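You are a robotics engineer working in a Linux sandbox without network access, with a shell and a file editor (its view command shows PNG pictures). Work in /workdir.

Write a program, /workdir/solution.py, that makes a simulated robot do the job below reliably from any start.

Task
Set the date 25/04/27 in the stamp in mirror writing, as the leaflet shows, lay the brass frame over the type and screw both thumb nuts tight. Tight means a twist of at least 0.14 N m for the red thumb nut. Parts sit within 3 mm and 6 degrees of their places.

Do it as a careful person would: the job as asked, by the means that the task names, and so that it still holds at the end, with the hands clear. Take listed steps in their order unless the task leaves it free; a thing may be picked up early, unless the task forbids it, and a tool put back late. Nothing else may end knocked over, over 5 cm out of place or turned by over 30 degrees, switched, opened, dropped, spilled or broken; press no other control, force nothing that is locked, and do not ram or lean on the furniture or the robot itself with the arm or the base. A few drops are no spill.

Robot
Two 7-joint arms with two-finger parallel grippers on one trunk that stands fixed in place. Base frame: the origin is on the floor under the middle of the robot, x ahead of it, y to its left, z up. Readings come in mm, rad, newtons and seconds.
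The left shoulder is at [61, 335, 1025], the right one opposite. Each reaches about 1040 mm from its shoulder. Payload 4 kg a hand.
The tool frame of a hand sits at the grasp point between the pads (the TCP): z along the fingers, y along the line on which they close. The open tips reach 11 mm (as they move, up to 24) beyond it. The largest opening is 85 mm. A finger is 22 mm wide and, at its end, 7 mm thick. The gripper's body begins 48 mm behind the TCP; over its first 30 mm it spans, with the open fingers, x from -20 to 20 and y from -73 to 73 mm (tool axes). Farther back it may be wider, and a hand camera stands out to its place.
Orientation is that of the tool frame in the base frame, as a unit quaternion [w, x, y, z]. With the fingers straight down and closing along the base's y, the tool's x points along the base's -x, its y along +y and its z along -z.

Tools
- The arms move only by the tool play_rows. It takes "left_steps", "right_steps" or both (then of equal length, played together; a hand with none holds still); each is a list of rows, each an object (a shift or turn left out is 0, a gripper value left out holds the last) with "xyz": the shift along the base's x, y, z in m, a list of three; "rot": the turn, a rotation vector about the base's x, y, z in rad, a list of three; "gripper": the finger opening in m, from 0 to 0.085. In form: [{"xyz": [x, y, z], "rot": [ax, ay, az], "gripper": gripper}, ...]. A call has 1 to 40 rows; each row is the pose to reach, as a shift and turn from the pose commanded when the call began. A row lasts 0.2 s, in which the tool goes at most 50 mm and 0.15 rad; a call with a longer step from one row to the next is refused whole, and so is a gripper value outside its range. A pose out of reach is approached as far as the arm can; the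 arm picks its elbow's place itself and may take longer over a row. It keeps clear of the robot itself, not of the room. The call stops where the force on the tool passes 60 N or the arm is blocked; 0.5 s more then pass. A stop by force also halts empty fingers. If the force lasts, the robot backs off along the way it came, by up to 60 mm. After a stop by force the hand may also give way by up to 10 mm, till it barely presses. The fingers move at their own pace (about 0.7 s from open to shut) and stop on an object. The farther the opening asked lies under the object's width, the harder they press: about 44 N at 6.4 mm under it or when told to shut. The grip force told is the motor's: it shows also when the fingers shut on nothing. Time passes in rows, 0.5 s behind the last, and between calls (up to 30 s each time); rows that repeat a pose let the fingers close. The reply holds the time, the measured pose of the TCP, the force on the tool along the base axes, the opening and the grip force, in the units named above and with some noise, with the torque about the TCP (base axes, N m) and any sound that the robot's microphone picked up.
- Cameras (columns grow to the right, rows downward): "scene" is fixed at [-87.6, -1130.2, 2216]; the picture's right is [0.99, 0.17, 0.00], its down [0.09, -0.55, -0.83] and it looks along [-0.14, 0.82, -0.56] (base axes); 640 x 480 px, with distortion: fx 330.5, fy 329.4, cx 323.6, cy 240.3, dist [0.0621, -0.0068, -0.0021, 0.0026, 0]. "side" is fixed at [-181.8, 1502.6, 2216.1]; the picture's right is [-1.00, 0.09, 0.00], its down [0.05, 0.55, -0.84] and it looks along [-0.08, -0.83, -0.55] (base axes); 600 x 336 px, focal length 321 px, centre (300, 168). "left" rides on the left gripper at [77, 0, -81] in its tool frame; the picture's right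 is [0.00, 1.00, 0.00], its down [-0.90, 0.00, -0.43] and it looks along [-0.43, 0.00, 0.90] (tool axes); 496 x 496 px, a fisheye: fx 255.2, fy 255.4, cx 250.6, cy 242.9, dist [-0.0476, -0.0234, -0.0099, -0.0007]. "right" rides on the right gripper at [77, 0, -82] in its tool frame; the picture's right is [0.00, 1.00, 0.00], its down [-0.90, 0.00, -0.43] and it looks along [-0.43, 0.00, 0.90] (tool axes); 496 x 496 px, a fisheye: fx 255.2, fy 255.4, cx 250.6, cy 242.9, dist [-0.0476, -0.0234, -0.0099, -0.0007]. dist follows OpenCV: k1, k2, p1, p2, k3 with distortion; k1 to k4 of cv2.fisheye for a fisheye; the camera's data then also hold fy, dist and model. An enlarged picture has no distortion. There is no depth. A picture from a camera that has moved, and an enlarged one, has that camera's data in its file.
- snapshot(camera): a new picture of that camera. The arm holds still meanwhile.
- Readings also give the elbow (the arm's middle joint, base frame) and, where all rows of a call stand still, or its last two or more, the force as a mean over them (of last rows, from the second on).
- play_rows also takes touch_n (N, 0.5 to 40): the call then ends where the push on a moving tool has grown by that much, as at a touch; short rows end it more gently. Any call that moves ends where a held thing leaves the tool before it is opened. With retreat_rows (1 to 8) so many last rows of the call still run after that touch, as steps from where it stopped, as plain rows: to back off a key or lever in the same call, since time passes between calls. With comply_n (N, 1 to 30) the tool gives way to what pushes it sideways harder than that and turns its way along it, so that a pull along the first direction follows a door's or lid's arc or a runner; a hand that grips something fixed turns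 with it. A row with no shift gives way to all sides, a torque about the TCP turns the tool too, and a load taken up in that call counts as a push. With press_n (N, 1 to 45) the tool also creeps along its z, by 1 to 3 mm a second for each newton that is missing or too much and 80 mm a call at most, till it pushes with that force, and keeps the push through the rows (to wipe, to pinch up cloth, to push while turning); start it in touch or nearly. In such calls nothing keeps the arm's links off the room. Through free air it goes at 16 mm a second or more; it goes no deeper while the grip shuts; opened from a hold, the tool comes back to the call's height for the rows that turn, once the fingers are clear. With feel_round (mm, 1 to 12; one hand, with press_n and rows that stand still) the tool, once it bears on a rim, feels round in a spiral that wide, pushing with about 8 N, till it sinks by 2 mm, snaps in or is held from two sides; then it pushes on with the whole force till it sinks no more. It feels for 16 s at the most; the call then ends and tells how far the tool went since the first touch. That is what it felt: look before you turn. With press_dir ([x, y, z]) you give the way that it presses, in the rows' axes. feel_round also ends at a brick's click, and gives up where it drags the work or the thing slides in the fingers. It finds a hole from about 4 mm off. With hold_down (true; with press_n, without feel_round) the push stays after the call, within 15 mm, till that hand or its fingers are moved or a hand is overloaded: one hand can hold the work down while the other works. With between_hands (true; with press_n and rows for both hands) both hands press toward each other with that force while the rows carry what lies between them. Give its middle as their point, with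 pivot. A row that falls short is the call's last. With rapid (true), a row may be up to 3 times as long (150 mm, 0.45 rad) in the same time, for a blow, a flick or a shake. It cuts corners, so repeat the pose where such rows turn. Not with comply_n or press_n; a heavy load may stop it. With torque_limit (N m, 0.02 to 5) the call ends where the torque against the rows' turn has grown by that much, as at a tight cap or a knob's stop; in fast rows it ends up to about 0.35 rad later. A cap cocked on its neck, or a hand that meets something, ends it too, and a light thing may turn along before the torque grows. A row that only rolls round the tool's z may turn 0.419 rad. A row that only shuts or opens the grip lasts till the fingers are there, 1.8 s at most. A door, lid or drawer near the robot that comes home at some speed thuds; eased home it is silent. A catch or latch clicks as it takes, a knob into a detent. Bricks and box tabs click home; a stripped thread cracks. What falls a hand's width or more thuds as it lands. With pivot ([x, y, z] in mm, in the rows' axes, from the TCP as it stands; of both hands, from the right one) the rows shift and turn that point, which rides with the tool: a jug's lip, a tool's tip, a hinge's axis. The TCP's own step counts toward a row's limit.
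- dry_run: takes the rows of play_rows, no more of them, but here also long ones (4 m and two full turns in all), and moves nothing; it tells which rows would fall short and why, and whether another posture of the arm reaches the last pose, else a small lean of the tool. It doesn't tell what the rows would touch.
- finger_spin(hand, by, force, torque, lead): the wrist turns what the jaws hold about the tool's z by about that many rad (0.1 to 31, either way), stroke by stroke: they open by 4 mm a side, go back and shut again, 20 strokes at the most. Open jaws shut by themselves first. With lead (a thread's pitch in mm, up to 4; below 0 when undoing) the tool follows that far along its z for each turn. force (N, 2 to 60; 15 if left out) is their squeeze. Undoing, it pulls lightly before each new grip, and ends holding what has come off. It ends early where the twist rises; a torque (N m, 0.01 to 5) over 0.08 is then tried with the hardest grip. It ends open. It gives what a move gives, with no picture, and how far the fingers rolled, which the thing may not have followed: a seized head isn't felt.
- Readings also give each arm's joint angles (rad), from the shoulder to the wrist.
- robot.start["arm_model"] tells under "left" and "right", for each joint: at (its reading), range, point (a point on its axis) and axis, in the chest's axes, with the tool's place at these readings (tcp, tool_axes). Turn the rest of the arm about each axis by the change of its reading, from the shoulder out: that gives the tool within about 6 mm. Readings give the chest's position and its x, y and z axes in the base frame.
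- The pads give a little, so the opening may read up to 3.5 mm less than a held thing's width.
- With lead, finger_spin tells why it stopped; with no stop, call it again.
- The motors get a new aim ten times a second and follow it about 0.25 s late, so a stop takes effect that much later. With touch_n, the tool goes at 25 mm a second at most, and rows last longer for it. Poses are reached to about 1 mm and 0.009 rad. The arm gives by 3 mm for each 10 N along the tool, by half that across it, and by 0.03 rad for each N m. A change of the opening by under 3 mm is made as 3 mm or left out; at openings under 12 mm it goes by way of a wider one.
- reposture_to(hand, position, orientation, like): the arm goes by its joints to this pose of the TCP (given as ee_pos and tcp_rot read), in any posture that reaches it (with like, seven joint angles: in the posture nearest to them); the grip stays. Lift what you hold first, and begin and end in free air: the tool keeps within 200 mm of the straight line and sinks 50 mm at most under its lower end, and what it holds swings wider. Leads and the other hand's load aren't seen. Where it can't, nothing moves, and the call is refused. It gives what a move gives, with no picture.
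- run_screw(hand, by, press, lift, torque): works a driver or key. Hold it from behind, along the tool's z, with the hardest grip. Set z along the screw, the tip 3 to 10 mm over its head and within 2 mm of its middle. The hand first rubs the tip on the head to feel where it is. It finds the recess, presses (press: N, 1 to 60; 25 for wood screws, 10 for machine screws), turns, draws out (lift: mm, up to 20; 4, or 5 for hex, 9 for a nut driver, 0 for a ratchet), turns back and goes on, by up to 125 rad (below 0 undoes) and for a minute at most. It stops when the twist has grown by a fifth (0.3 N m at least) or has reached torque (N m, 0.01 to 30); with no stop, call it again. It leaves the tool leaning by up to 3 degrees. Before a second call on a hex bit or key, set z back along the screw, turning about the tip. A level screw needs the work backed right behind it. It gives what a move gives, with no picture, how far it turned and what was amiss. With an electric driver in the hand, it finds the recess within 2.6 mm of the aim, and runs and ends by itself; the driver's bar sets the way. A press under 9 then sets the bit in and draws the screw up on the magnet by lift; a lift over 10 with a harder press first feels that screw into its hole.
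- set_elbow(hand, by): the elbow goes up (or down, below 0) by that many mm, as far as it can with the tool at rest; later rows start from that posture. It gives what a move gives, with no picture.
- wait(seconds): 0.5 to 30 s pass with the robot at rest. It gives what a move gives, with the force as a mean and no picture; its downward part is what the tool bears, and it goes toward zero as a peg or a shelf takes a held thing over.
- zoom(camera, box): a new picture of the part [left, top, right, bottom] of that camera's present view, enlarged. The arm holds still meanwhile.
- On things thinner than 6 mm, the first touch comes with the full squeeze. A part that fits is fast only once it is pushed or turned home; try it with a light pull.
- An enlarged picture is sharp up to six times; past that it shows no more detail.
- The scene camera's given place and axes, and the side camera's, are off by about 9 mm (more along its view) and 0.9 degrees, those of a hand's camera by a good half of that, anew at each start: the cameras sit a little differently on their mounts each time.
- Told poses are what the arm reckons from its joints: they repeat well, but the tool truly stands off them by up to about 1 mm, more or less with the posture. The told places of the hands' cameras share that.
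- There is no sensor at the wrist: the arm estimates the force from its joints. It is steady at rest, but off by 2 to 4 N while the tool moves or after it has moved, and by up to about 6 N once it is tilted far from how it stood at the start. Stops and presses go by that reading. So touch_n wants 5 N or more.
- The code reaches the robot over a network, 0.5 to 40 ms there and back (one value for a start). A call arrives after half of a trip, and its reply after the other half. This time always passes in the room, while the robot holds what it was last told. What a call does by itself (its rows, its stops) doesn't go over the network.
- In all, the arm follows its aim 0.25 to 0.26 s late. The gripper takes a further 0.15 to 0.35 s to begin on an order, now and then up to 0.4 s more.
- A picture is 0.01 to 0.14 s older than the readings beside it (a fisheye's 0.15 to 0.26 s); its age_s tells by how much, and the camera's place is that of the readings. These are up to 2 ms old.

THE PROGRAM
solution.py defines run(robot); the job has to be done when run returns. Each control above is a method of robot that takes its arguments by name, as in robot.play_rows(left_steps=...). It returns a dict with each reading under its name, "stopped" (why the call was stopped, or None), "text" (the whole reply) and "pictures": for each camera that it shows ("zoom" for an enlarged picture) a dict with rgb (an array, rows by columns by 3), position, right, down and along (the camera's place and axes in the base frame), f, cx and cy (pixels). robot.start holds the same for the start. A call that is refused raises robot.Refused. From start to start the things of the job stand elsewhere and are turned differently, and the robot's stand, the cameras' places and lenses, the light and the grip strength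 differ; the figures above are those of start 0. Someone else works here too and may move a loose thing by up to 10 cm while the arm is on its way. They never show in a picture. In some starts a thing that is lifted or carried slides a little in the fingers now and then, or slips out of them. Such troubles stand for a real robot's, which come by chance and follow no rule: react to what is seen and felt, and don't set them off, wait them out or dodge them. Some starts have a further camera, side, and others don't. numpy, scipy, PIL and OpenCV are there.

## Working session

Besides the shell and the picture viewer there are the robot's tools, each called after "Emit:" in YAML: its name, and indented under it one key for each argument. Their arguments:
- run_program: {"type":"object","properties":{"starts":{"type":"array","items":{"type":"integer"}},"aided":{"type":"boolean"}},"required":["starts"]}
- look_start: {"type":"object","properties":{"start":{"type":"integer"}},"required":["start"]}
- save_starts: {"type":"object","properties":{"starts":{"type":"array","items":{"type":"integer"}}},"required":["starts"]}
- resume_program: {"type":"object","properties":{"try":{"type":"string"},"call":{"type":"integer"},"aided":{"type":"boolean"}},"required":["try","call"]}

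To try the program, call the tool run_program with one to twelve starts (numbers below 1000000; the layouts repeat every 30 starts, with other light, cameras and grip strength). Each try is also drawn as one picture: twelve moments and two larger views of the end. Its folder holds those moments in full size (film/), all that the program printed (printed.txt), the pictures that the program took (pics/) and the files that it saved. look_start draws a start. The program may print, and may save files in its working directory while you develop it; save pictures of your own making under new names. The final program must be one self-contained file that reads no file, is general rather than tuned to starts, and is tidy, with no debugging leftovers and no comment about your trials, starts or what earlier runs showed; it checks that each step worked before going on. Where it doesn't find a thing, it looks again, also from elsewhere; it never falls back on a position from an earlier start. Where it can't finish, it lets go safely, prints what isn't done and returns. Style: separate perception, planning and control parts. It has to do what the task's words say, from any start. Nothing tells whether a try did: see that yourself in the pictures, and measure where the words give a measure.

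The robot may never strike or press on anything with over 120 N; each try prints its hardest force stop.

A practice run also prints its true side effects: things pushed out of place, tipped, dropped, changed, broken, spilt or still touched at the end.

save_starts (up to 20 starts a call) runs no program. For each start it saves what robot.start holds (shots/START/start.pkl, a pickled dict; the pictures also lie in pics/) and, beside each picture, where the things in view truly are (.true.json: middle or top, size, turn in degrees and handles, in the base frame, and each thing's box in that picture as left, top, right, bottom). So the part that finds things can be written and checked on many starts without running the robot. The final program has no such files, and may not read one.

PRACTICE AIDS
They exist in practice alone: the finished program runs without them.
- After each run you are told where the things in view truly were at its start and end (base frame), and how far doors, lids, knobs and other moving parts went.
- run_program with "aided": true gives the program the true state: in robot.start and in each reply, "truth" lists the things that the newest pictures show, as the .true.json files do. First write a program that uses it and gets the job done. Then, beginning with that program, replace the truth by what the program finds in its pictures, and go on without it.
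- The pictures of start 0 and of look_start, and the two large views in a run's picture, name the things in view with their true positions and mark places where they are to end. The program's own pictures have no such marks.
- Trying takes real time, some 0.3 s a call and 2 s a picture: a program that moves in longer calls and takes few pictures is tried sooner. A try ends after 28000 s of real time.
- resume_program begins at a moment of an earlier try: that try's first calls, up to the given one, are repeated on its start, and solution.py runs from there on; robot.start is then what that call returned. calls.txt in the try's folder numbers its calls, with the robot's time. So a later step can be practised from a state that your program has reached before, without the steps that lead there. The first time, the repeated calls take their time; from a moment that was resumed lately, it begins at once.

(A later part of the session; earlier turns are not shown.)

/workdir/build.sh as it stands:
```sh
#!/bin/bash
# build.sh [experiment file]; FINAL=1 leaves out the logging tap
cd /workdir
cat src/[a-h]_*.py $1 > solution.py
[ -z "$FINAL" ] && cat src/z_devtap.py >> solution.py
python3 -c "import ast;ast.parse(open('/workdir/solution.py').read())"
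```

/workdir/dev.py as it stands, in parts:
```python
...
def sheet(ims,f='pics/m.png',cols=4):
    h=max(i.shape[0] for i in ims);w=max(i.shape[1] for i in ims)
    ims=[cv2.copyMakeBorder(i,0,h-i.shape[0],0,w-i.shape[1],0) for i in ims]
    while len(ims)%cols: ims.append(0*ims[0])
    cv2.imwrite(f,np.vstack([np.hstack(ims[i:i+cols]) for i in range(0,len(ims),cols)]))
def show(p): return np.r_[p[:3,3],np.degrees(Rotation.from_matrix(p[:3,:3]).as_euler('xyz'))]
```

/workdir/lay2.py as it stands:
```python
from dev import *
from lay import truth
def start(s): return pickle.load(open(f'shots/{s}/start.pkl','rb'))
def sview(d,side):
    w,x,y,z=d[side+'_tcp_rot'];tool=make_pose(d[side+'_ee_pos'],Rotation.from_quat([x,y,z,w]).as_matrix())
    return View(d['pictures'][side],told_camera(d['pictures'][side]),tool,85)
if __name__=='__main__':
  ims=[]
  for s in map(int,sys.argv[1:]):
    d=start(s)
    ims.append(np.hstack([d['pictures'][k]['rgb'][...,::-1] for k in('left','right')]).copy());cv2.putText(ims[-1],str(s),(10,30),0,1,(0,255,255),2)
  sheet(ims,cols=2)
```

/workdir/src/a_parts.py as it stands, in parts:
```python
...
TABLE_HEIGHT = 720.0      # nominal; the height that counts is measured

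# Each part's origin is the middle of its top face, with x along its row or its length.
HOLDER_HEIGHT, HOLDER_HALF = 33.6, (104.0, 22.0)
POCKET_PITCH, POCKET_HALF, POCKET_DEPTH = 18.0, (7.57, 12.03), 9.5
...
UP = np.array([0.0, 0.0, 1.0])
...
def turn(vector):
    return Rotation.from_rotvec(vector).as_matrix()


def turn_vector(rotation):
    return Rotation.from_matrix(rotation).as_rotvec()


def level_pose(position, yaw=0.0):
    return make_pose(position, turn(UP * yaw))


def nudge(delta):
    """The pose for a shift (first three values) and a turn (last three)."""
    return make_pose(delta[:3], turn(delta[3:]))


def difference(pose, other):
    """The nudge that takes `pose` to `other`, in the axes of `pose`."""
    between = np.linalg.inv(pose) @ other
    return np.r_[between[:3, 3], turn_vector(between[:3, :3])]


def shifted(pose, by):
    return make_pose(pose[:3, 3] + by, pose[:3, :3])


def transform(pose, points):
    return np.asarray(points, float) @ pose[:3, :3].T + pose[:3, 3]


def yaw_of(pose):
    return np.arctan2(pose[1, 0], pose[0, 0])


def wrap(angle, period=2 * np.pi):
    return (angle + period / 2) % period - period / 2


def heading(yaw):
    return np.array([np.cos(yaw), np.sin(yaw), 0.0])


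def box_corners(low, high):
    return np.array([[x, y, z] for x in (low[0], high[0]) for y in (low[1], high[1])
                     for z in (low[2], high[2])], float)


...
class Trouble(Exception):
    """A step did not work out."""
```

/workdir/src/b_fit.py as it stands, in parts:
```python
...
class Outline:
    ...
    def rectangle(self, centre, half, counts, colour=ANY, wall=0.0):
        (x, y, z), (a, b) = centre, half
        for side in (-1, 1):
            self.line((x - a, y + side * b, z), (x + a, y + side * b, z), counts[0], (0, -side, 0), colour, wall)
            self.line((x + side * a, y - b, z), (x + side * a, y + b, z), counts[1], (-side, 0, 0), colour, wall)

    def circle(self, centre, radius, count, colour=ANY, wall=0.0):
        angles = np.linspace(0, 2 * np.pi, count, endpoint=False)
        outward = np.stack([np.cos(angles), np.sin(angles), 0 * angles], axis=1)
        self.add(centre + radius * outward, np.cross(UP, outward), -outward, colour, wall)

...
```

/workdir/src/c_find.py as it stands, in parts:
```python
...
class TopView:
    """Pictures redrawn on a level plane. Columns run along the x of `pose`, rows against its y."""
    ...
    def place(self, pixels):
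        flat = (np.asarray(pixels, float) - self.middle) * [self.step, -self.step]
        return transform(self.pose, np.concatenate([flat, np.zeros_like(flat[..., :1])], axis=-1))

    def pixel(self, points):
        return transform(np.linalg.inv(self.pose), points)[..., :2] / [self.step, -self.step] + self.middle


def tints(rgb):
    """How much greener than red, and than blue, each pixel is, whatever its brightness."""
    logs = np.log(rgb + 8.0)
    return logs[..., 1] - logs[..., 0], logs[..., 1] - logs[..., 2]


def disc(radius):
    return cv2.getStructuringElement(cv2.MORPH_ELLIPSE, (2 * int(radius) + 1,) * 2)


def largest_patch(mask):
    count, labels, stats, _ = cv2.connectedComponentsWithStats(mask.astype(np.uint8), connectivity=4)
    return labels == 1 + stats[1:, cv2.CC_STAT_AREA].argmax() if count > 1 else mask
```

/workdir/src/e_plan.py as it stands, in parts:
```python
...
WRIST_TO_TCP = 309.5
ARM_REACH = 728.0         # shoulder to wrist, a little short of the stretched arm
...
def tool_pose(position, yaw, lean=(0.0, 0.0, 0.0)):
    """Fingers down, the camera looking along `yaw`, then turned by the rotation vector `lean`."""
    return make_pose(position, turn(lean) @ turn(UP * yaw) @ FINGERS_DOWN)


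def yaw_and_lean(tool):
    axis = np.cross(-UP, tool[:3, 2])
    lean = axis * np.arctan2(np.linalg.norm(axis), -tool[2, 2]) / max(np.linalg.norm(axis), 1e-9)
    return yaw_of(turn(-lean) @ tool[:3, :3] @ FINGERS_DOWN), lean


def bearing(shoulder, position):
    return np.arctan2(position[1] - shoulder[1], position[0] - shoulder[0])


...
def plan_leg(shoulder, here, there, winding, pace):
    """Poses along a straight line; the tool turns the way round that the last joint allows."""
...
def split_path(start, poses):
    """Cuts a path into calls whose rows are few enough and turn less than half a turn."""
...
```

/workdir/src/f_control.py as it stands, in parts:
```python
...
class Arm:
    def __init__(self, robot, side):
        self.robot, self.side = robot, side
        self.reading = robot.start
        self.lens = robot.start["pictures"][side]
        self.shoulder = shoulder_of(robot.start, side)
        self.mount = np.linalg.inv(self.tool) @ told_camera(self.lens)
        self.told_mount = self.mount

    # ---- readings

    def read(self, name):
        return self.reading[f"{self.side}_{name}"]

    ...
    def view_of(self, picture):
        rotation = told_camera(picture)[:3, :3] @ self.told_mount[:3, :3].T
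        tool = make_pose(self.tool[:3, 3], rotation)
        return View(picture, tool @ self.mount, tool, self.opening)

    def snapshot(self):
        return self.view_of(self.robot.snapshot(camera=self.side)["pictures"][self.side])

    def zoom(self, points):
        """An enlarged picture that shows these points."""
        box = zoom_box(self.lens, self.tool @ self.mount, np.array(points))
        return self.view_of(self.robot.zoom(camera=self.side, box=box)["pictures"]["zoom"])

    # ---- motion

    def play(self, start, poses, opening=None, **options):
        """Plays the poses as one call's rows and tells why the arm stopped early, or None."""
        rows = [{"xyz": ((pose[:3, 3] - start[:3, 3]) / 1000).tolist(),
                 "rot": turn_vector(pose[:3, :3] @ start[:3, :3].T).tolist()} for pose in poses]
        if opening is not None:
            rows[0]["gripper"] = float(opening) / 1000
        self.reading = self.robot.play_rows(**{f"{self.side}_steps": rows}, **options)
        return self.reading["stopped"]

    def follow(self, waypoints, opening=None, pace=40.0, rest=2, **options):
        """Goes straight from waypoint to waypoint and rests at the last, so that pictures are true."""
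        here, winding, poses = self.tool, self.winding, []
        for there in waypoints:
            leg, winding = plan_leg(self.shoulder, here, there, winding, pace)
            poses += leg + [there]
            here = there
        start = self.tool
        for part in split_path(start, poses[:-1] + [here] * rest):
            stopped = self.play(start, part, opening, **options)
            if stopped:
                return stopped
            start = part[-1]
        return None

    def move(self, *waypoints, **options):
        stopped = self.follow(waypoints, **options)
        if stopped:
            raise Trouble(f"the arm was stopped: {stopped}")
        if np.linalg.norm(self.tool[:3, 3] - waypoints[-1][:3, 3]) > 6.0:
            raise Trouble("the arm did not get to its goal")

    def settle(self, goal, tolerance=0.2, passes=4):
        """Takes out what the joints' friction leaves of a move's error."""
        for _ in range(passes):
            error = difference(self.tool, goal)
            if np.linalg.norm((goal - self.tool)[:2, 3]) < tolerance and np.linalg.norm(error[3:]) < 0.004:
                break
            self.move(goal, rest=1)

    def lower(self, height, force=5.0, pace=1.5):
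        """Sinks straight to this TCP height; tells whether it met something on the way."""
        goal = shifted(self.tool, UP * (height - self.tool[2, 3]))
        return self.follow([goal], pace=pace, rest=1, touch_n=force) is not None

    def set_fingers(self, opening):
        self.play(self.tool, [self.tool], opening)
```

View /workdir/pics/m.png

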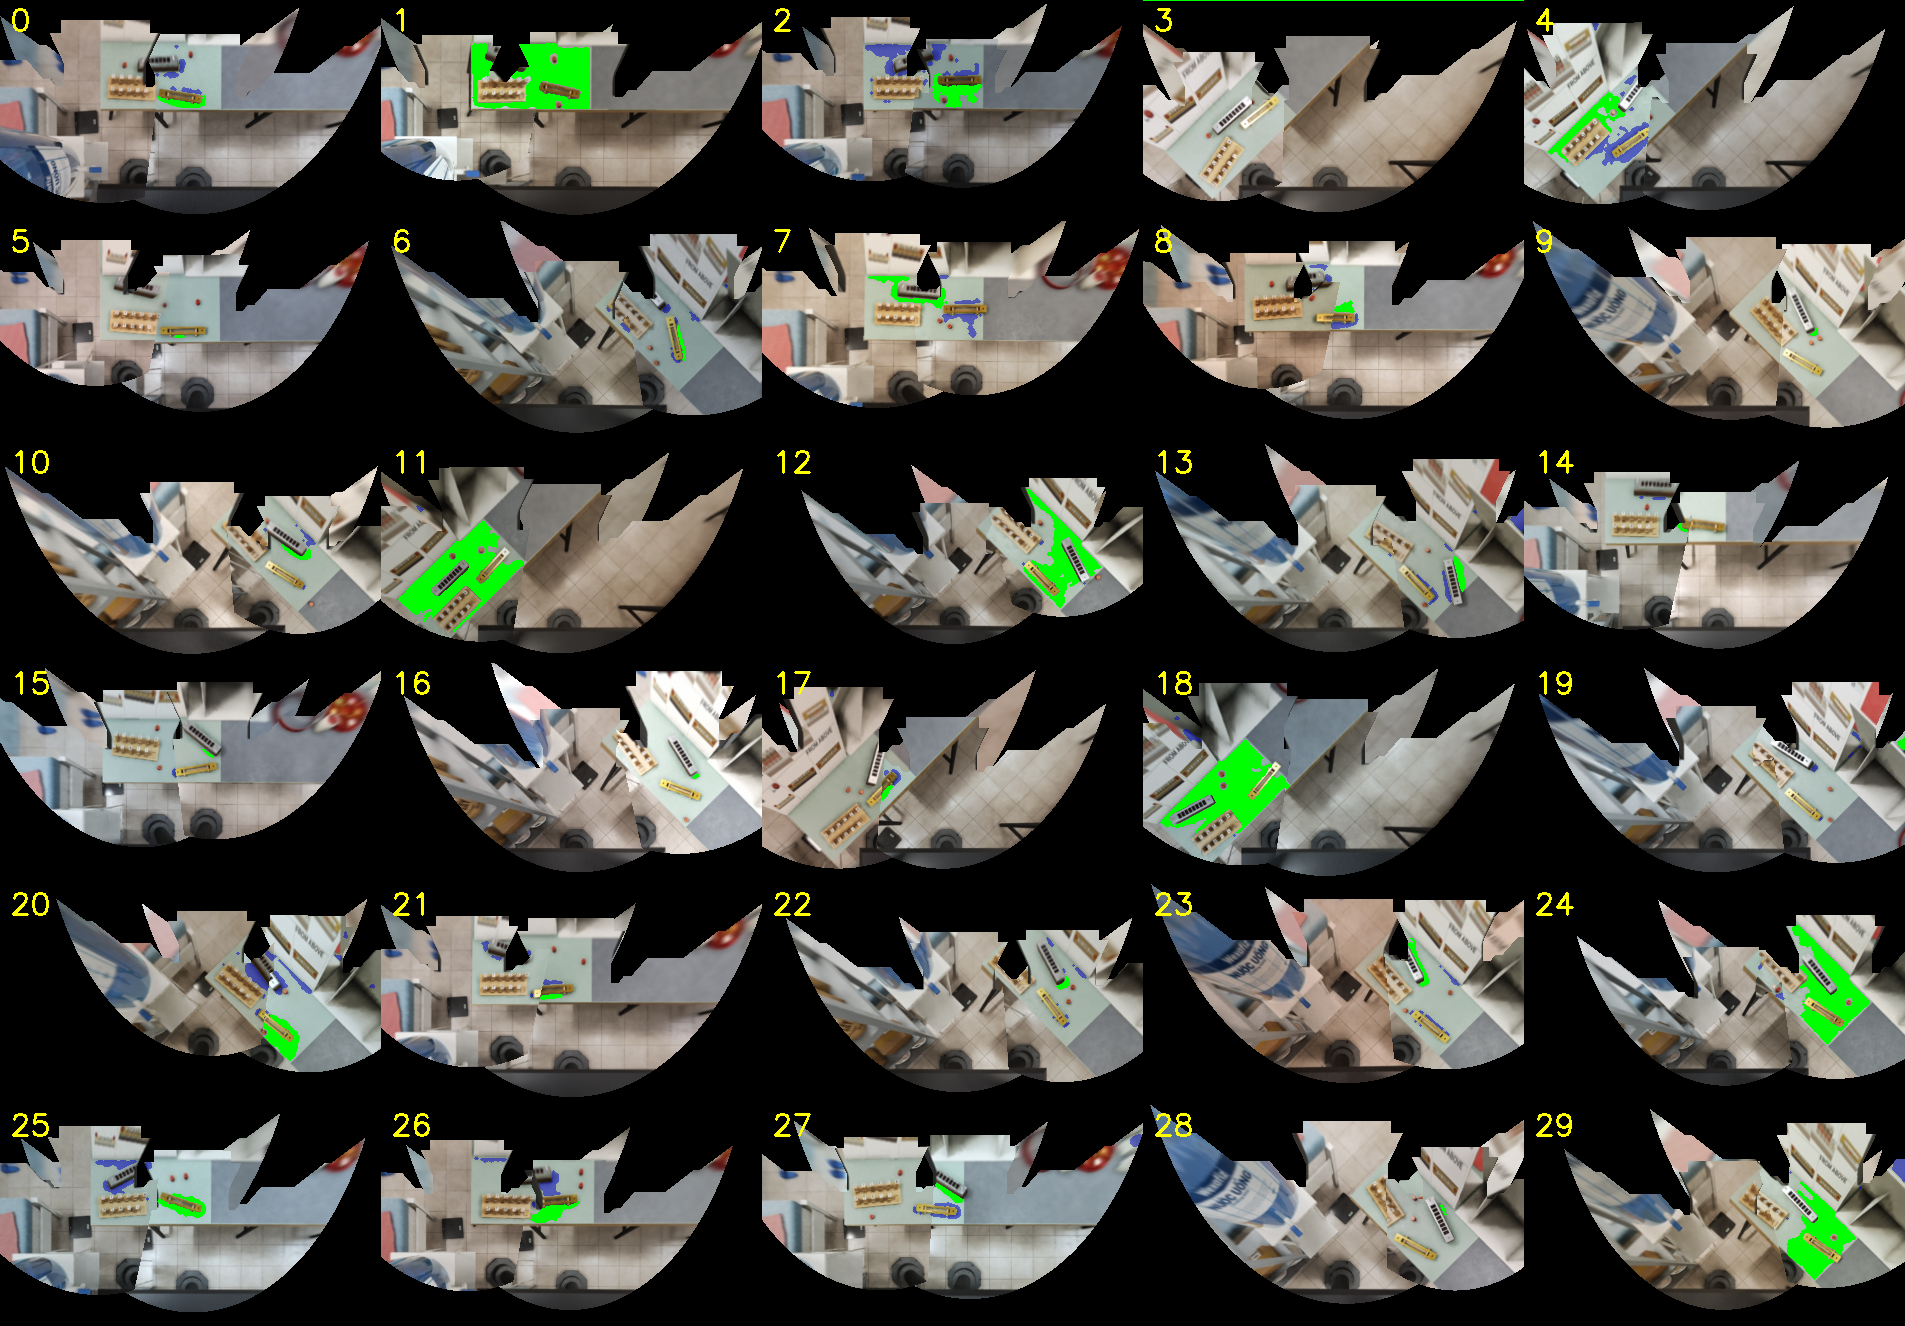

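```bash
cd /workdir && cat > t3.py <<'EOF'
from lay2 import *
ims=[]
for s in range(30):
    d=start(s);out=[];row=[]
    for k in('left','right'):
        T=TopView([sview(d,k)],level_pose([550,0,720],-np.pi/2),(950,550),5)
        a,b=tints(cv2.GaussianBlur(T.rgb,(0,0),1));ok=T.seen&(T.rgb[...,1]>60)&(abs(a-b)<.4)
        g=a+b;out.append(np.percentile(g[ok],[10,30,50,90,97]).round(3))
        row.append(np.clip(128+g*600,0,255).astype('u1')*ok)
    print(s,*['%s'%' '.join('%6.3f'%v for v in o) for o in out],sep=' | ')
    if s<12: ims+=row
sheet([cv2.cvtColor(i,cv2.COLOR_GRAY2BGR) for i in ims],cols=4)
EOF
python3 t3.py
```

```text
0 | -0.047 -0.033 -0.023  0.111  0.132 | -0.024 -0.012 -0.003  0.140  0.164
1 |  0.029  0.040  0.048  0.187  0.206 |  0.007  0.019  0.028  0.177  0.199
2 |  0.003  0.012  0.022  0.166  0.182 | -0.008  0.003  0.009  0.158  0.178
3 | -0.015 -0.008 -0.000  0.098  0.124 |  0.005  0.018  0.025  0.102  0.126
4 |  0.030  0.037  0.044  0.167  0.194 |  0.012  0.018  0.024  0.139  0.170
5 | -0.054 -0.045 -0.031  0.106  0.119 | -0.037 -0.026 -0.015  0.129  0.149
6 |  0.036  0.048  0.058  0.170  0.195 | -0.008  0.005  0.024  0.142  0.158
7 |  0.005  0.023  0.031  0.139  0.167 |  0.004  0.016  0.032  0.148  0.175
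8 | -0.013 -0.002  0.013  0.139  0.157 | -0.010 -0.001  0.009  0.124  0.169
9 |  0.007  0.022  0.031  0.107  0.128 |  0.002  0.022  0.034  0.109  0.126
10 | -0.004  0.010  0.019  0.114  0.158 |  0.008  0.023  0.038  0.141  0.168
11 |  0.036  0.044  0.051  0.196  0.223 |  0.013  0.021  0.028  0.157  0.184
12 |  0.015  0.024  0.033  0.145  0.173 |  0.015  0.040  0.059  0.176  0.201
13 |  0.041  0.053  0.063  0.149  0.173 |  0.015  0.028  0.054  0.135  0.174
14 |  0.026  0.036  0.046  0.127  0.155 | -0.010 -0.000  0.009  0.078  0.100
15 | -0.003  0.006  0.017  0.130  0.163 | -0.022 -0.014 -0.006  0.101  0.130
16 | -0.028 -0.017 -0.010  0.080  0.101 | -0.019 -0.005  0.007  0.095  0.119
17 | -0.033 -0.024 -0.016  0.115  0.136 |  0.010  0.022  0.028  0.150  0.182
18 |  0.014  0.021  0.030  0.188  0.206 |  0.037  0.043  0.050  0.187  0.205
19 |  0.012  0.022  0.030  0.127  0.153 | -0.014  0.003  0.020  0.108  0.130
20 |  0.009  0.028  0.045  0.145  0.185 |  0.043  0.060  0.090  0.168  0.195
21 | -0.017 -0.006  0.003  0.129  0.148 | -0.026 -0.014 -0.004  0.123  0.150
22 |  0.013  0.022  0.029  0.129  0.153 |  0.006  0.026  0.037  0.142  0.162
23 | -0.043 -0.033 -0.027  0.061  0.080 |  0.011  0.029  0.044  0.136  0.163
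24 |  0.007  0.022  0.034  0.154  0.191 |  0.022  0.032  0.050  0.185  0.206
25 |  0.032  0.041  0.050  0.154  0.187 |  0.022  0.032  0.040  0.140  0.164
26 | -0.006  0.002  0.010  0.125  0.153 |  0.006  0.014  0.024  0.139  0.176
27 |  0.018  0.029  0.041  0.126  0.156 |  0.039  0.048  0.054  0.127  0.169
28 | -0.005  0.005  0.011  0.105  0.142 | -0.029 -0.008  0.017  0.095  0.133
29 |  0.024  0.043  0.058  0.131  0.156 |  0.051  0.074  0.102  0.182  0.202
```

View /workdir/pics/m.png

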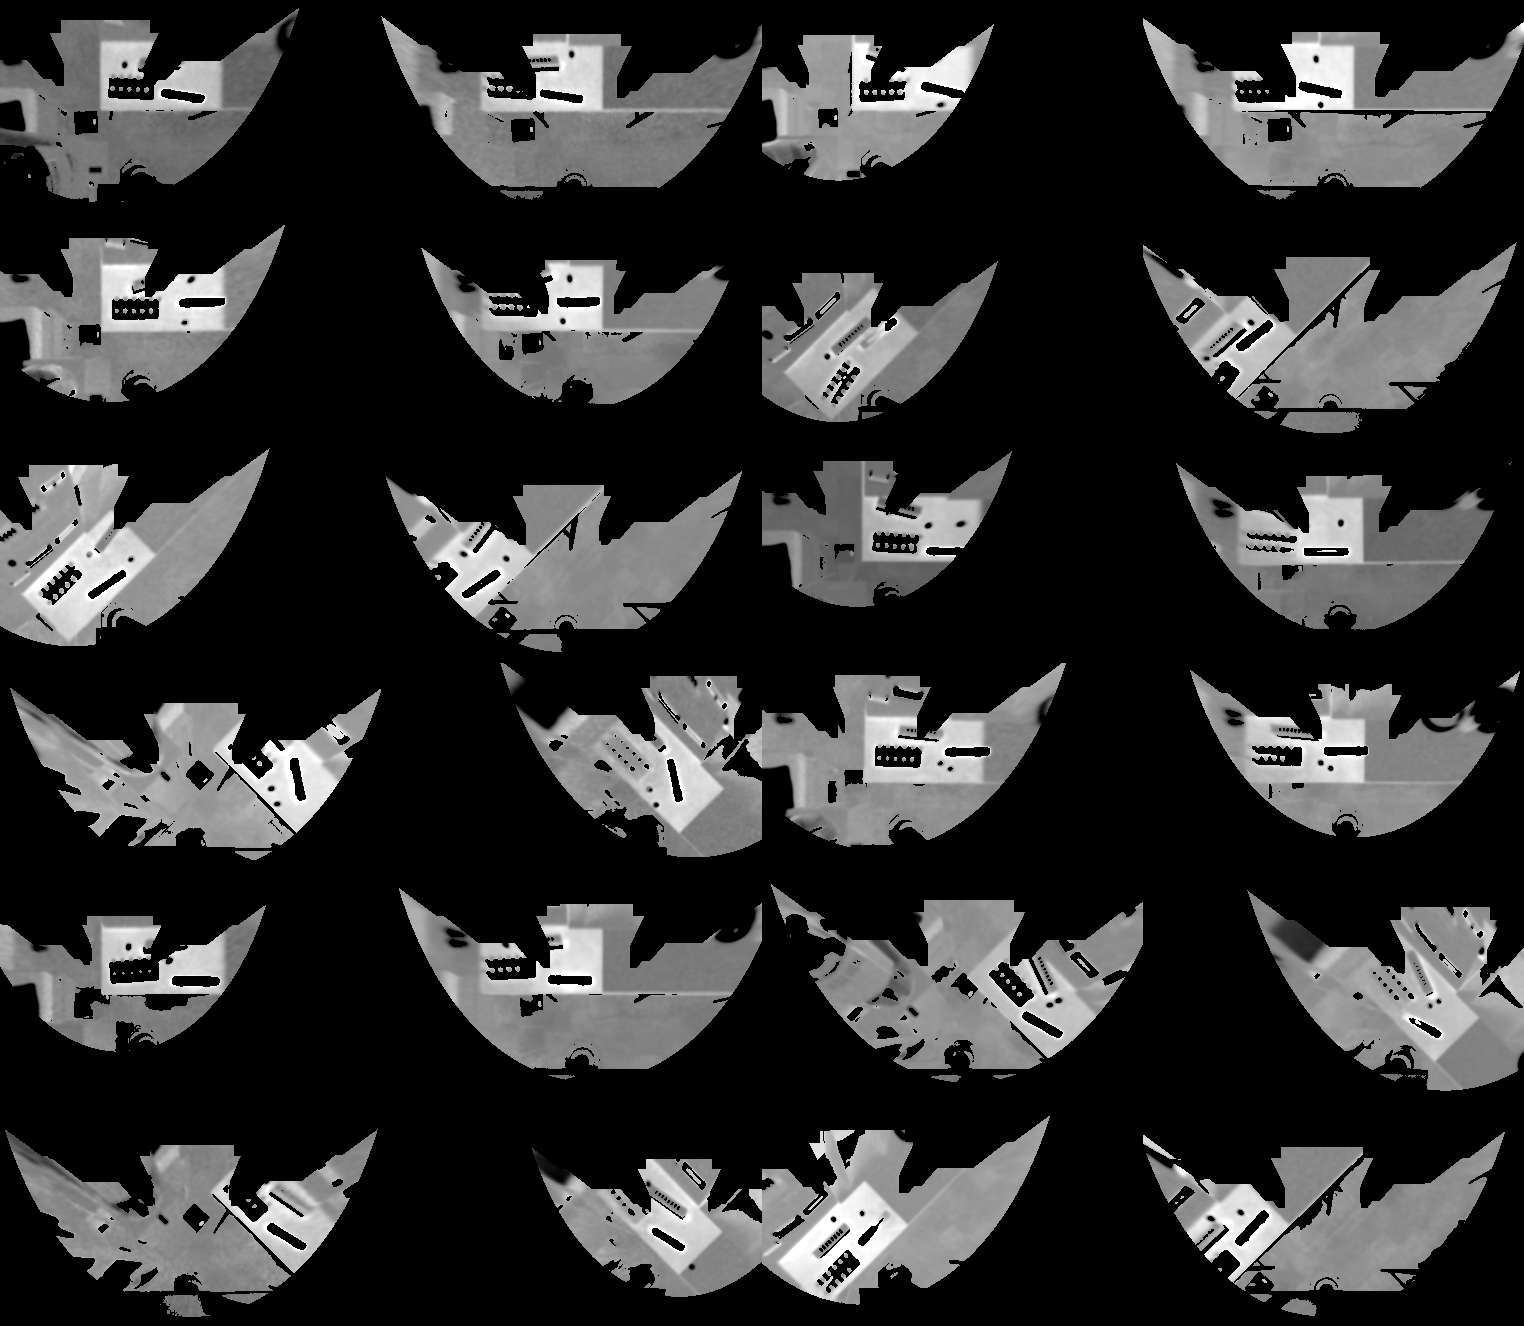

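```bash
cd /workdir && cat >> src/c_find.py <<'EOF'


def mat_mask(top):
    """The pixels that show the green mat, judged against the neutral surfaces in the same picture."""
    over_red, over_blue = tints(cv2.GaussianBlur(top.rgb, (0, 0), 1.0))
    pale = top.seen & (top.rgb[..., 1] > 50) & (np.abs(over_red - over_blue) < 0.3)
    if not pale.any():
        return pale
    green = over_red + over_blue
    neutral, greenest = np.percentile(green[pale], [20, 97])
    mask = pale & (green > neutral + max(0.045, 0.55 * (greenest - neutral))) & (green < greenest + 0.1)
    return cv2.morphologyEx(mask.astype(np.uint8), cv2.MORPH_OPEN, disc(8 / top.step)) > 0


class Mat:
    """The work area: x runs to the right along its front edge, and y away from the robot."""

    def __init__(self, pose, half):
        self.pose, self.half = pose, half


def find_mat(views):
    tops = [TopView([view], level_pose([500, 0, TABLE_HEIGHT]), (600, 1000), 5.0) for view in views]
    mask = np.any([mat_mask(top) for top in tops], axis=0)
    mask &= largest_patch(cv2.dilate(mask.astype(np.uint8), disc(3)))
    if mask.sum() * tops[0].step ** 2 < 30000:
        return None
    points = tops[0].place(np.argwhere(mask)[:, ::-1])
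    best = None
    for yaw in np.radians(np.arange(0, 180)):
        low, high = np.percentile(points @ turn(UP * yaw), [0.3, 99.7], axis=0)
        size = high - low
        if size[0] >= size[1] and (best is None or size[0] * size[1] < np.prod(2 * best.half)):
            best = Mat(level_pose(turn(UP * yaw) @ (low + high) / 2, yaw), size[:2] / 2)
    if best.pose[:2, 1] @ best.pose[:2, 3] < 0:
        best.pose = best.pose @ level_pose([0, 0, 0], np.pi)
    return best
EOF
cat > t3.py <<'EOF'
from lay2 import *
import time
ims=[]
for s in range(30):
    d=start(s);t=time.time();V=[sview(d,k) for k in('left','right')]
    m=find_mat(V);print(s,show(m.pose).round(),m.half.round(),round(time.time()-t,2))
    T=TopView(V,m.pose,(450,300),2.5)
    im=T.rgb[...,::-1].astype('u1').copy();cv2.rectangle(im,*[tuple(T.pixel(transform(m.pose,[*(k*m.half),0])).astype(int).tolist()) for k in(-1,1)],(0,0,255));cv2.putText(im,str(s),(10,30),0,1,(0,255,255),2);ims.append(im)
sheet(ims,cols=5)
EOF
python3 t3.py; grep -h "reach\|short\|blocked" runs/00[345]*/printed.txt | cut -c1-400 | head
```

```text
0 [724. 148. 720.   0.   0. -90.] [298. 174.] 0.23
1 [722. 202. 720.   0.   0. -90.] [298. 168.] 0.22
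2 [722. 140. 720.   0.   0. -90.] [300. 168.] 0.21
3 [443. 505. 720.   0.   0. -45.] [299. 168.] 0.23
4 [445. 518. 720.   0.   0. -45.] [299. 175.] 0.23
5 [665. 157. 720.   0.   0. -90.] [302. 170.] 0.15
6 [ 584. -449.  720.    0.    0. -136.] [295. 172.] 0.2
7 [670. 143. 720.   0.   0. -90.] [292. 165.] 0.15
8 [724. 141. 720.   0.   0. -89.] [301. 169.] 0.15
9 [ 665. -524.  720.    0.    0.  -44.] [339. 301.] 0.19
10 [ 592. -449.  720.    0.    0. -134.] [297. 184.] 0.21
11 [413. 550. 720.   0.   0. -46.] [294. 168.] 0.18
12 [ 569. -467.  720.    0.    0. -134.] [268. 172.] 0.15
13 [ 617. -503.  720.    0.    0. -137.] [305. 302.] 0.17
14 [726. 194. 720.   0.   0. -95.] [356. 165.] 0.16
15 [670. 142. 720.   0.   0. -90.] [292. 165.] 0.16
16 [ 625. -490.  720.    0.    0. -135.] [297. 183.] 0.17
17 [510. 573. 720.   0.   0. -45.] [292. 264.] 0.17
18 [599. 715. 720.   0.   0.  43.] [438. 310.] 0.19
19 [ 604. -599.  720.    0.    0.  -65.] [430. 297.] 0.18
20 [ 602. -578.  720.    0.    0.  -66.] [435. 313.] 0.16
21 [675. 200. 720.   0.   0. -90.] [300. 175.] 0.17
22 [ 591. -491.  720.    0.    0. -135.] [269. 168.] 0.16
23 [ 574. -433.  720.    0.    0. -136.] [299. 165.] 0.16
24 [ 610. -472.  720.    0.    0. -135.] [292. 168.] 0.16
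25 [668. 152. 720.   0.   0. -90.] [342. 172.] 0.17
26 [677. 193. 720.   0.   0. -90.] [302. 172.] 0.16
27 [666. 237. 720.   0.   0. -89.] [296. 170.] 0.17
28 [ 582. -442.  720.    0.    0. -135.] [293. 223.] 0.16
29 [ 523. -572.  720.    0.    0.  -84.] [449. 270.] 0.16
left hand out of reach, approached as far as the arm can: row 9 (row 9: joint 7 at its end (1 is at the shoulder); short by 9.0 mm and 0.087 rad)
left hand out of reach, approached as far as the arm can: row 7 (row 7: joint 7 at its end (1 is at the shoulder); short by 18.0 mm and 0.0 rad)
left hand out of reach, approached as far as the arm can: row 6 (row 6: the arm would meet the other arm; short by 18.0 mm and 0.0 rad)
```

View /workdir/pics/m.png

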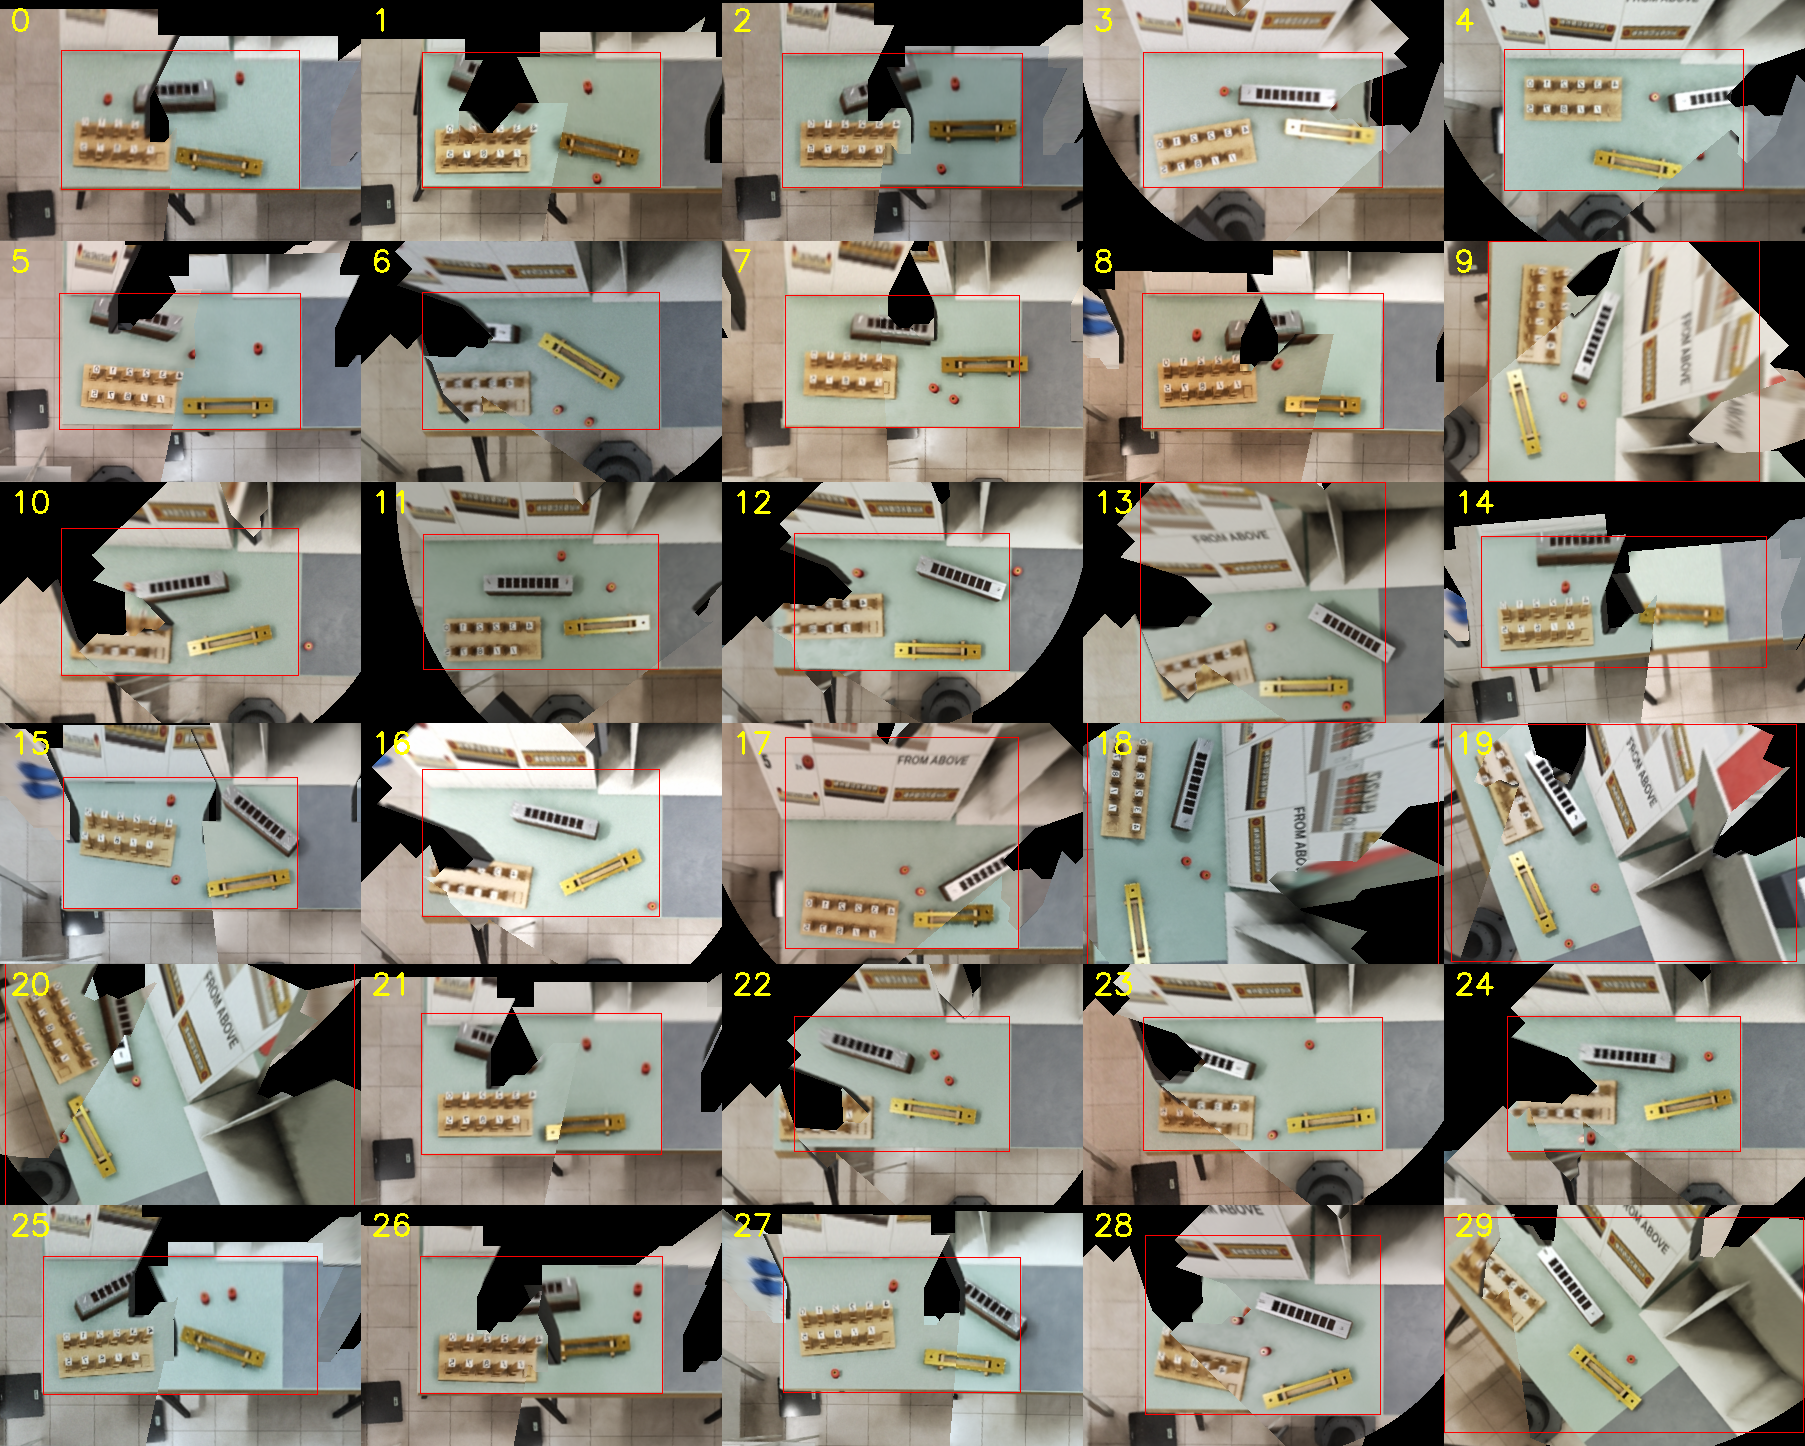

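```bash
cd /workdir && python3 - <<'EOF'
s=open('src/c_find.py').read()
s=s[:s.index('class Mat:')]
s=s[:s.index('def largest_patch')]+s[s.index('def mat_mask'):]
s+='''def shape_mask(step, yaw, half, hole=(0, 0)):
    """A rectangle with a rectangular hole, turned by `yaw`, as weights that add up to one."""
    count = int(np.hypot(*half) / step) + 1
    right, up = np.meshgrid(np.arange(-count, count + 1) * step, np.arange(count, -count - 1, -1) * step)
    x, y = np.abs(right * np.cos(yaw) + up * np.sin(yaw)), np.abs(up * np.cos(yaw) - right * np.sin(yaw))
    inside, cut = (np.clip(np.minimum(a - x, b - y) / step + 0.5, 0, 1) for a, b in (half, hole))
    mask = inside - cut * (hole[0] > 0)
    return (mask / mask.sum()).astype(np.float32)


def match_shape(top, terms, yaw_step, count=1, apart=40.0):
    """The best places, as (score, pose), for a pattern whose terms are (weight, map, half, hole)."""
    best = np.full(top.seen.shape, -np.inf, np.float32)
    yaws = np.zeros_like(best)
    for yaw in np.arange(0, np.pi, yaw_step):
        score = sum(weight * cv2.filter2D(values.astype(np.float32), -1, shape_mask(top.step, yaw, half, hole),
                                          borderType=cv2.BORDER_CONSTANT)
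                    for weight, values, half, hole in terms)
        yaws[score > best] = yaw
        best = np.maximum(best, score)
    found = []
    for _ in range(count):
        _, score, _, pixel = cv2.minMaxLoc(best)
        found.append((score, level_pose(top.place(pixel), yaw_of(top.pose) + yaws[pixel[::-1]])))
        cv2.circle(best, pixel, int(apart / top.step), -1e6, -1)
    return found


def facing(pose, yaw):
    """The pose of a part that looks the same from both ends, with its x nearest to `yaw`."""
    return pose if abs(wrap(yaw_of(pose) - yaw)) <= np.pi / 2 else pose @ level_pose([0, 0, 0], np.pi)


def find_mat(views):
    """The pose of the mat's free part: x to the right along its front edge, y away from the robot."""
    tops = [TopView([view], level_pose([500, 0, TABLE_HEIGHT]), (600, 1000), 6.0) for view in views]
    green = np.any([mat_mask(top) for top in tops], axis=0)
    wider = (MAT_HALF[0] + 50, MAT_HALF[1] + 50)
    score, pose = match_shape(tops[0], [(1, green, MAT_HALF, (0, 0)), (-1, green, wider, MAT_HALF)], 0.03)[0]
    return facing(pose, np.arctan2(pose[1, 3], pose[0, 3]) - np.pi / 2) if score > 0.2 else None
'''
open('src/c_find.py','w').write(s)
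s=open('src/a_parts.py').read()
s=s.replace("\n# Each part's origin","MAT_HALF = (299.0, 168.0)     # the part of the green mat that lies free in front of the leaflet\n\n# Each part's origin")
open('src/a_parts.py','w').write(s)
EOF
sed -i 's/print(s,show(m.pose).round(),m.half.round()/print(s,show(m).round()/; s/m\.pose/m/g; s/m\.half/np.array(MAT_HALF)/' t3.py; python3 t3.py
```

```text
0 [716. 150. 720.   0.   0. -91.] 0.9
1 [716. 204. 720.   0.   0. -91.] 0.91
2 [716. 144. 720.   0.   0. -91.] 0.89
3 [440. 504. 720.   0.   0. -46.] 0.9
4 [440. 510. 720.   0.   0. -44.] 0.95
5 [662. 150. 720.   0.   0. -91.] 0.93
6 [ 578. -444.  720.    0.    0. -135.] 0.92
7 [668. 144. 720.   0.   0. -91.] 0.97
8 [722. 144. 720.   0.   0. -89.] 0.98
9 [ 542. -408.  720.    0.    0. -135.] 0.89
10 [ 578. -432.  720.    0.    0. -135.] 0.92
11 [410. 546. 720.   0.   0. -46.] 0.93
12 [ 584. -444.  720.    0.    0. -135.] 0.94
13 [ 530. -402.  720.    0.    0. -135.] 0.97
14 [746. 246. 720.   0.   0. -91.] 0.96
15 [668. 138. 720.   0.   0. -91.] 0.92
16 [ 608. -474.  720.    0.    0. -135.] 1.02
17 [440. 498. 720.   0.   0. -44.] 1.03
18 [404. 534. 720.   0.   0. -46.] 0.97
19 [ 542. -408.  720.    0.    0. -135.] 0.98
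20 [ 536. -402.  720.    0.    0. -135.] 0.93
21 [668. 198. 720.   0.   0. -89.] 0.96
22 [ 608. -474.  720.    0.    0. -135.] 0.92
23 [ 572. -432.  720.    0.    0. -135.] 0.92
24 [ 608. -474.  720.    0.    0. -137.] 0.91
25 [662. 198. 720.   0.   0. -91.] 0.94
26 [668. 198. 720.   0.   0. -92.] 0.93
27 [668. 240. 720.   0.   0. -89.] 0.98
28 [ 542. -408.  720.    0.    0. -137.] 1.13
29 [ 536. -402.  720.    0.    0. -135.] 0.95
```

```bash
cd /workdir && python3 - <<'EOF'
s=open('src/f_control.py').read()
s=s.replace("        self.told_mount = self.mount\n","        self.told_mount = self.mount\n        self.aim = self.tool\n")
s=s[:s.index('    # ---- motion')]
s+='''    # ---- motion

    def play(self, poses, fingers=None, **options):
        """Plays the poses as one call's rows and tells why the arm stopped early, or None.

        Rows count from the commanded pose, which `aim` keeps track of. `fingers` maps rows to openings.
        """
        start = self.aim
        rows = [{"xyz": ((pose[:3, 3] - start[:3, 3]) / 1000).tolist(),
                 "rot": turn_vector(pose[:3, :3] @ start[:3, :3].T).tolist()} for pose in poses]
        for row, opening in (fingers or {}).items():
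            rows[row]["gripper"] = float(opening) / 1000
        self.reading = self.robot.play_rows(**{f"{self.side}_steps": rows}, **options)
        stopped = self.reading["stopped"]
        if not stopped:
            self.aim = poses[-1]
        elif "row's line" in self.reading["text"]:
            way = poses[-1][:3, 3] - start[:3, 3]
            self.aim = shifted(start, way * ((self.tool - start)[:3, 3] @ way) / (way @ way))
        else:
            self.aim = self.tool
        return stopped

    def follow(self, waypoints, opening=None, pace=40.0, rest=2, **options):
        """Goes straight from waypoint to waypoint and rests at the last, so that pictures are true."""
        here, winding, poses = self.aim, self.winding, []
        for there in waypoints:
            leg, winding = plan_leg(self.shoulder, here, there, winding, pace)
            poses += leg + [there]
            here = there
        for part in split_path(self.aim, poses[:-1] + [here] * rest):
            stopped = self.play(part, None if opening is None else {0: opening}, **options)
            if stopped:
                return stopped
            opening = None
        return None

    def move(self, *waypoints, **options):
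        """A move through free air; where it ends shows how well the commanded pose is known."""
        for _ in range(3):
            stopped = self.follow(waypoints, **options)
            if stopped:
                raise Trouble(f"the arm was stopped: {stopped}")
            error = difference(self.aim, self.tool)
            if np.linalg.norm(error[:3]) < 2.5 and np.linalg.norm(error[3:]) < 0.025:
                self.aim = self.aim @ nudge(0.15 * error)
                return
            self.aim, waypoints = self.tool, waypoints[-1:]
        raise Trouble("the arm did not get to its goal")

    def lower(self, height, force=5.0, pace=1.5):
        """Sinks straight to this TCP height; tells whether it met something on the way."""
        goal = shifted(self.aim, UP * (height - self.aim[2, 3]))
        return self.follow([goal], pace=pace, rest=0, touch_n=force) is not None

    def set_fingers(self, opening):
        self.play([self.aim], {0: opening})


'''
open('src/f_control.py','w').write(s)
s=open('src/e_plan.py').read()
s+='''def overreach(shoulder, tool):
    """By how much the wrist would lie beyond the arm's reach with the tool at this pose."""
    return np.linalg.norm(tool[:3, 3] - WRIST_TO_TCP * tool[:3, 2] - shoulder) - ARM_REACH


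def within_reach(shoulder, tool, spare=12.0):
    """The pose, drawn toward the shoulder as far as the arm needs."""
    back = -2.0 * heading(bearing(shoulder, tool[:3, 3]))
    for _ in range(200):
        if overreach(shoulder, tool) <= -spare:
            break
        tool = shifted(tool, back)
    return tool


def box_distance(pose, half, points):
    """How far points lie outside a rectangle on the table; below 0 inside it."""
    beyond = np.abs(transform(np.linalg.inv(pose), points)[..., :2]) - half
    return np.linalg.norm(beyond.clip(0), axis=-1) + beyond.max(axis=-1).clip(None, 0)


def parking_path(shoulder, tool, mat):
    """Draws the idle hand in, then swings it outward until it is well clear of the mat."""
    start, yaw, path = bearing(shoulder, tool[:3, 3]), yaw_and_lean(tool)[0], []
    for swing in np.sign(shoulder[1]) * np.arange(0.0, 1.7, 0.2):
        position = shoulder + 300 * heading(start + swing) + 50 * UP
        path.append(tool_pose(position, yaw + swing))
        if box_distance(mat, MAT_HALF, position) > 370:
            break
    return path


def survey_poses(shoulder, mat):
    return [within_reach(shoulder, tool_pose(transform(mat, [x, -60, 210]), yaw_of(mat))) for x in (-150, 40, 230)]


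'''
open('src/e_plan.py','w').write(s)
EOF
cat > exp3.py <<'EOF'
def run(robot):
    arms=[Arm(robot,s) for s in('left','right')]
    mat=find_mat([a.view_of(a.lens) for a in arms])
    arm,idle=sorted(arms,key=lambda a:np.linalg.norm(a.shoulder-mat[:3,3]))
    print('ARM',arm.side,show(mat))
    idle.move(*parking_path(idle.shoulder,idle.tool,mat))
    T={}
    for k,p in enumerate(survey_poses(arm.shoulder,mat)):
        arm.move(p)
        r=robot.snapshot(camera=arm.side)
        for t in r['truth']:T[t['name'],tuple(t['centre'])]=t
        if k==1: V=[arm.zoom(transform(arm.tool,box_corners((-17,s*36,-32),(17,s*55,17)))) for s in (-1,1)]
    def tp(name):
        return [facing(level_pose([*t['centre'][:2],t['foot_top_z'][1]],np.radians(t['yaw'])),yaw_of(mat)) for t in T.values() if t['name']==name]
    def look(P,back,up,pts):
        arm.move(within_reach(arm.shoulder,tool_pose(transform(P,[back,0,up]),yaw_of(P))))
        arm.zoom(transform(P,pts))
    for P in tp('brass clamp frame'): look(P,0,90,box_corners((-115,-30,0),(115,30,0)))
    for P in tp('red thumb nut'): 
        P=level_pose(P[:3,3],yaw_of(mat));look(P,0,90,box_corners((-30,-30,0),(30,30,0)))
    for P in tp('date stamp holder'): P[2,3]=753.6;look(P,0,80,box_corners((-115,-30,0),(115,30,0)))
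    R=[t for t in T.values() if t['name'] in('zero type','four type','five type')]
    c={t['name']:np.array(t['centre']) for t in R};yaw=np.radians(R[0]['yaw'])
    P=level_pose(c['five type']+(c['four type']-c['zero type'])/2+(c['zero type']-c['five type'])/2+15*UP,yaw)
    look(P,50,130,box_corners((-125,-60,0),(125,60,0)))
    arm.zoom(transform(P,box_corners((-125,-60,0),(10,60,0))));arm.zoom(transform(P,box_corners((-10,-60,0),(125,60,0))))
    for r in (715,720,725,730,735,740):
        g=tool_pose(arm.shoulder*[1,1,0]+r*heading(bearing(arm.shoulder,mat[:3,3]))+795*UP,yaw_of(mat))
        robot.dry_run(**{arm.side+'_steps':[{'xyz':((g-arm.aim)[:3,3]/1000).tolist()}]})
EOF
./build.sh exp3.py
```

```text
(no output)
```

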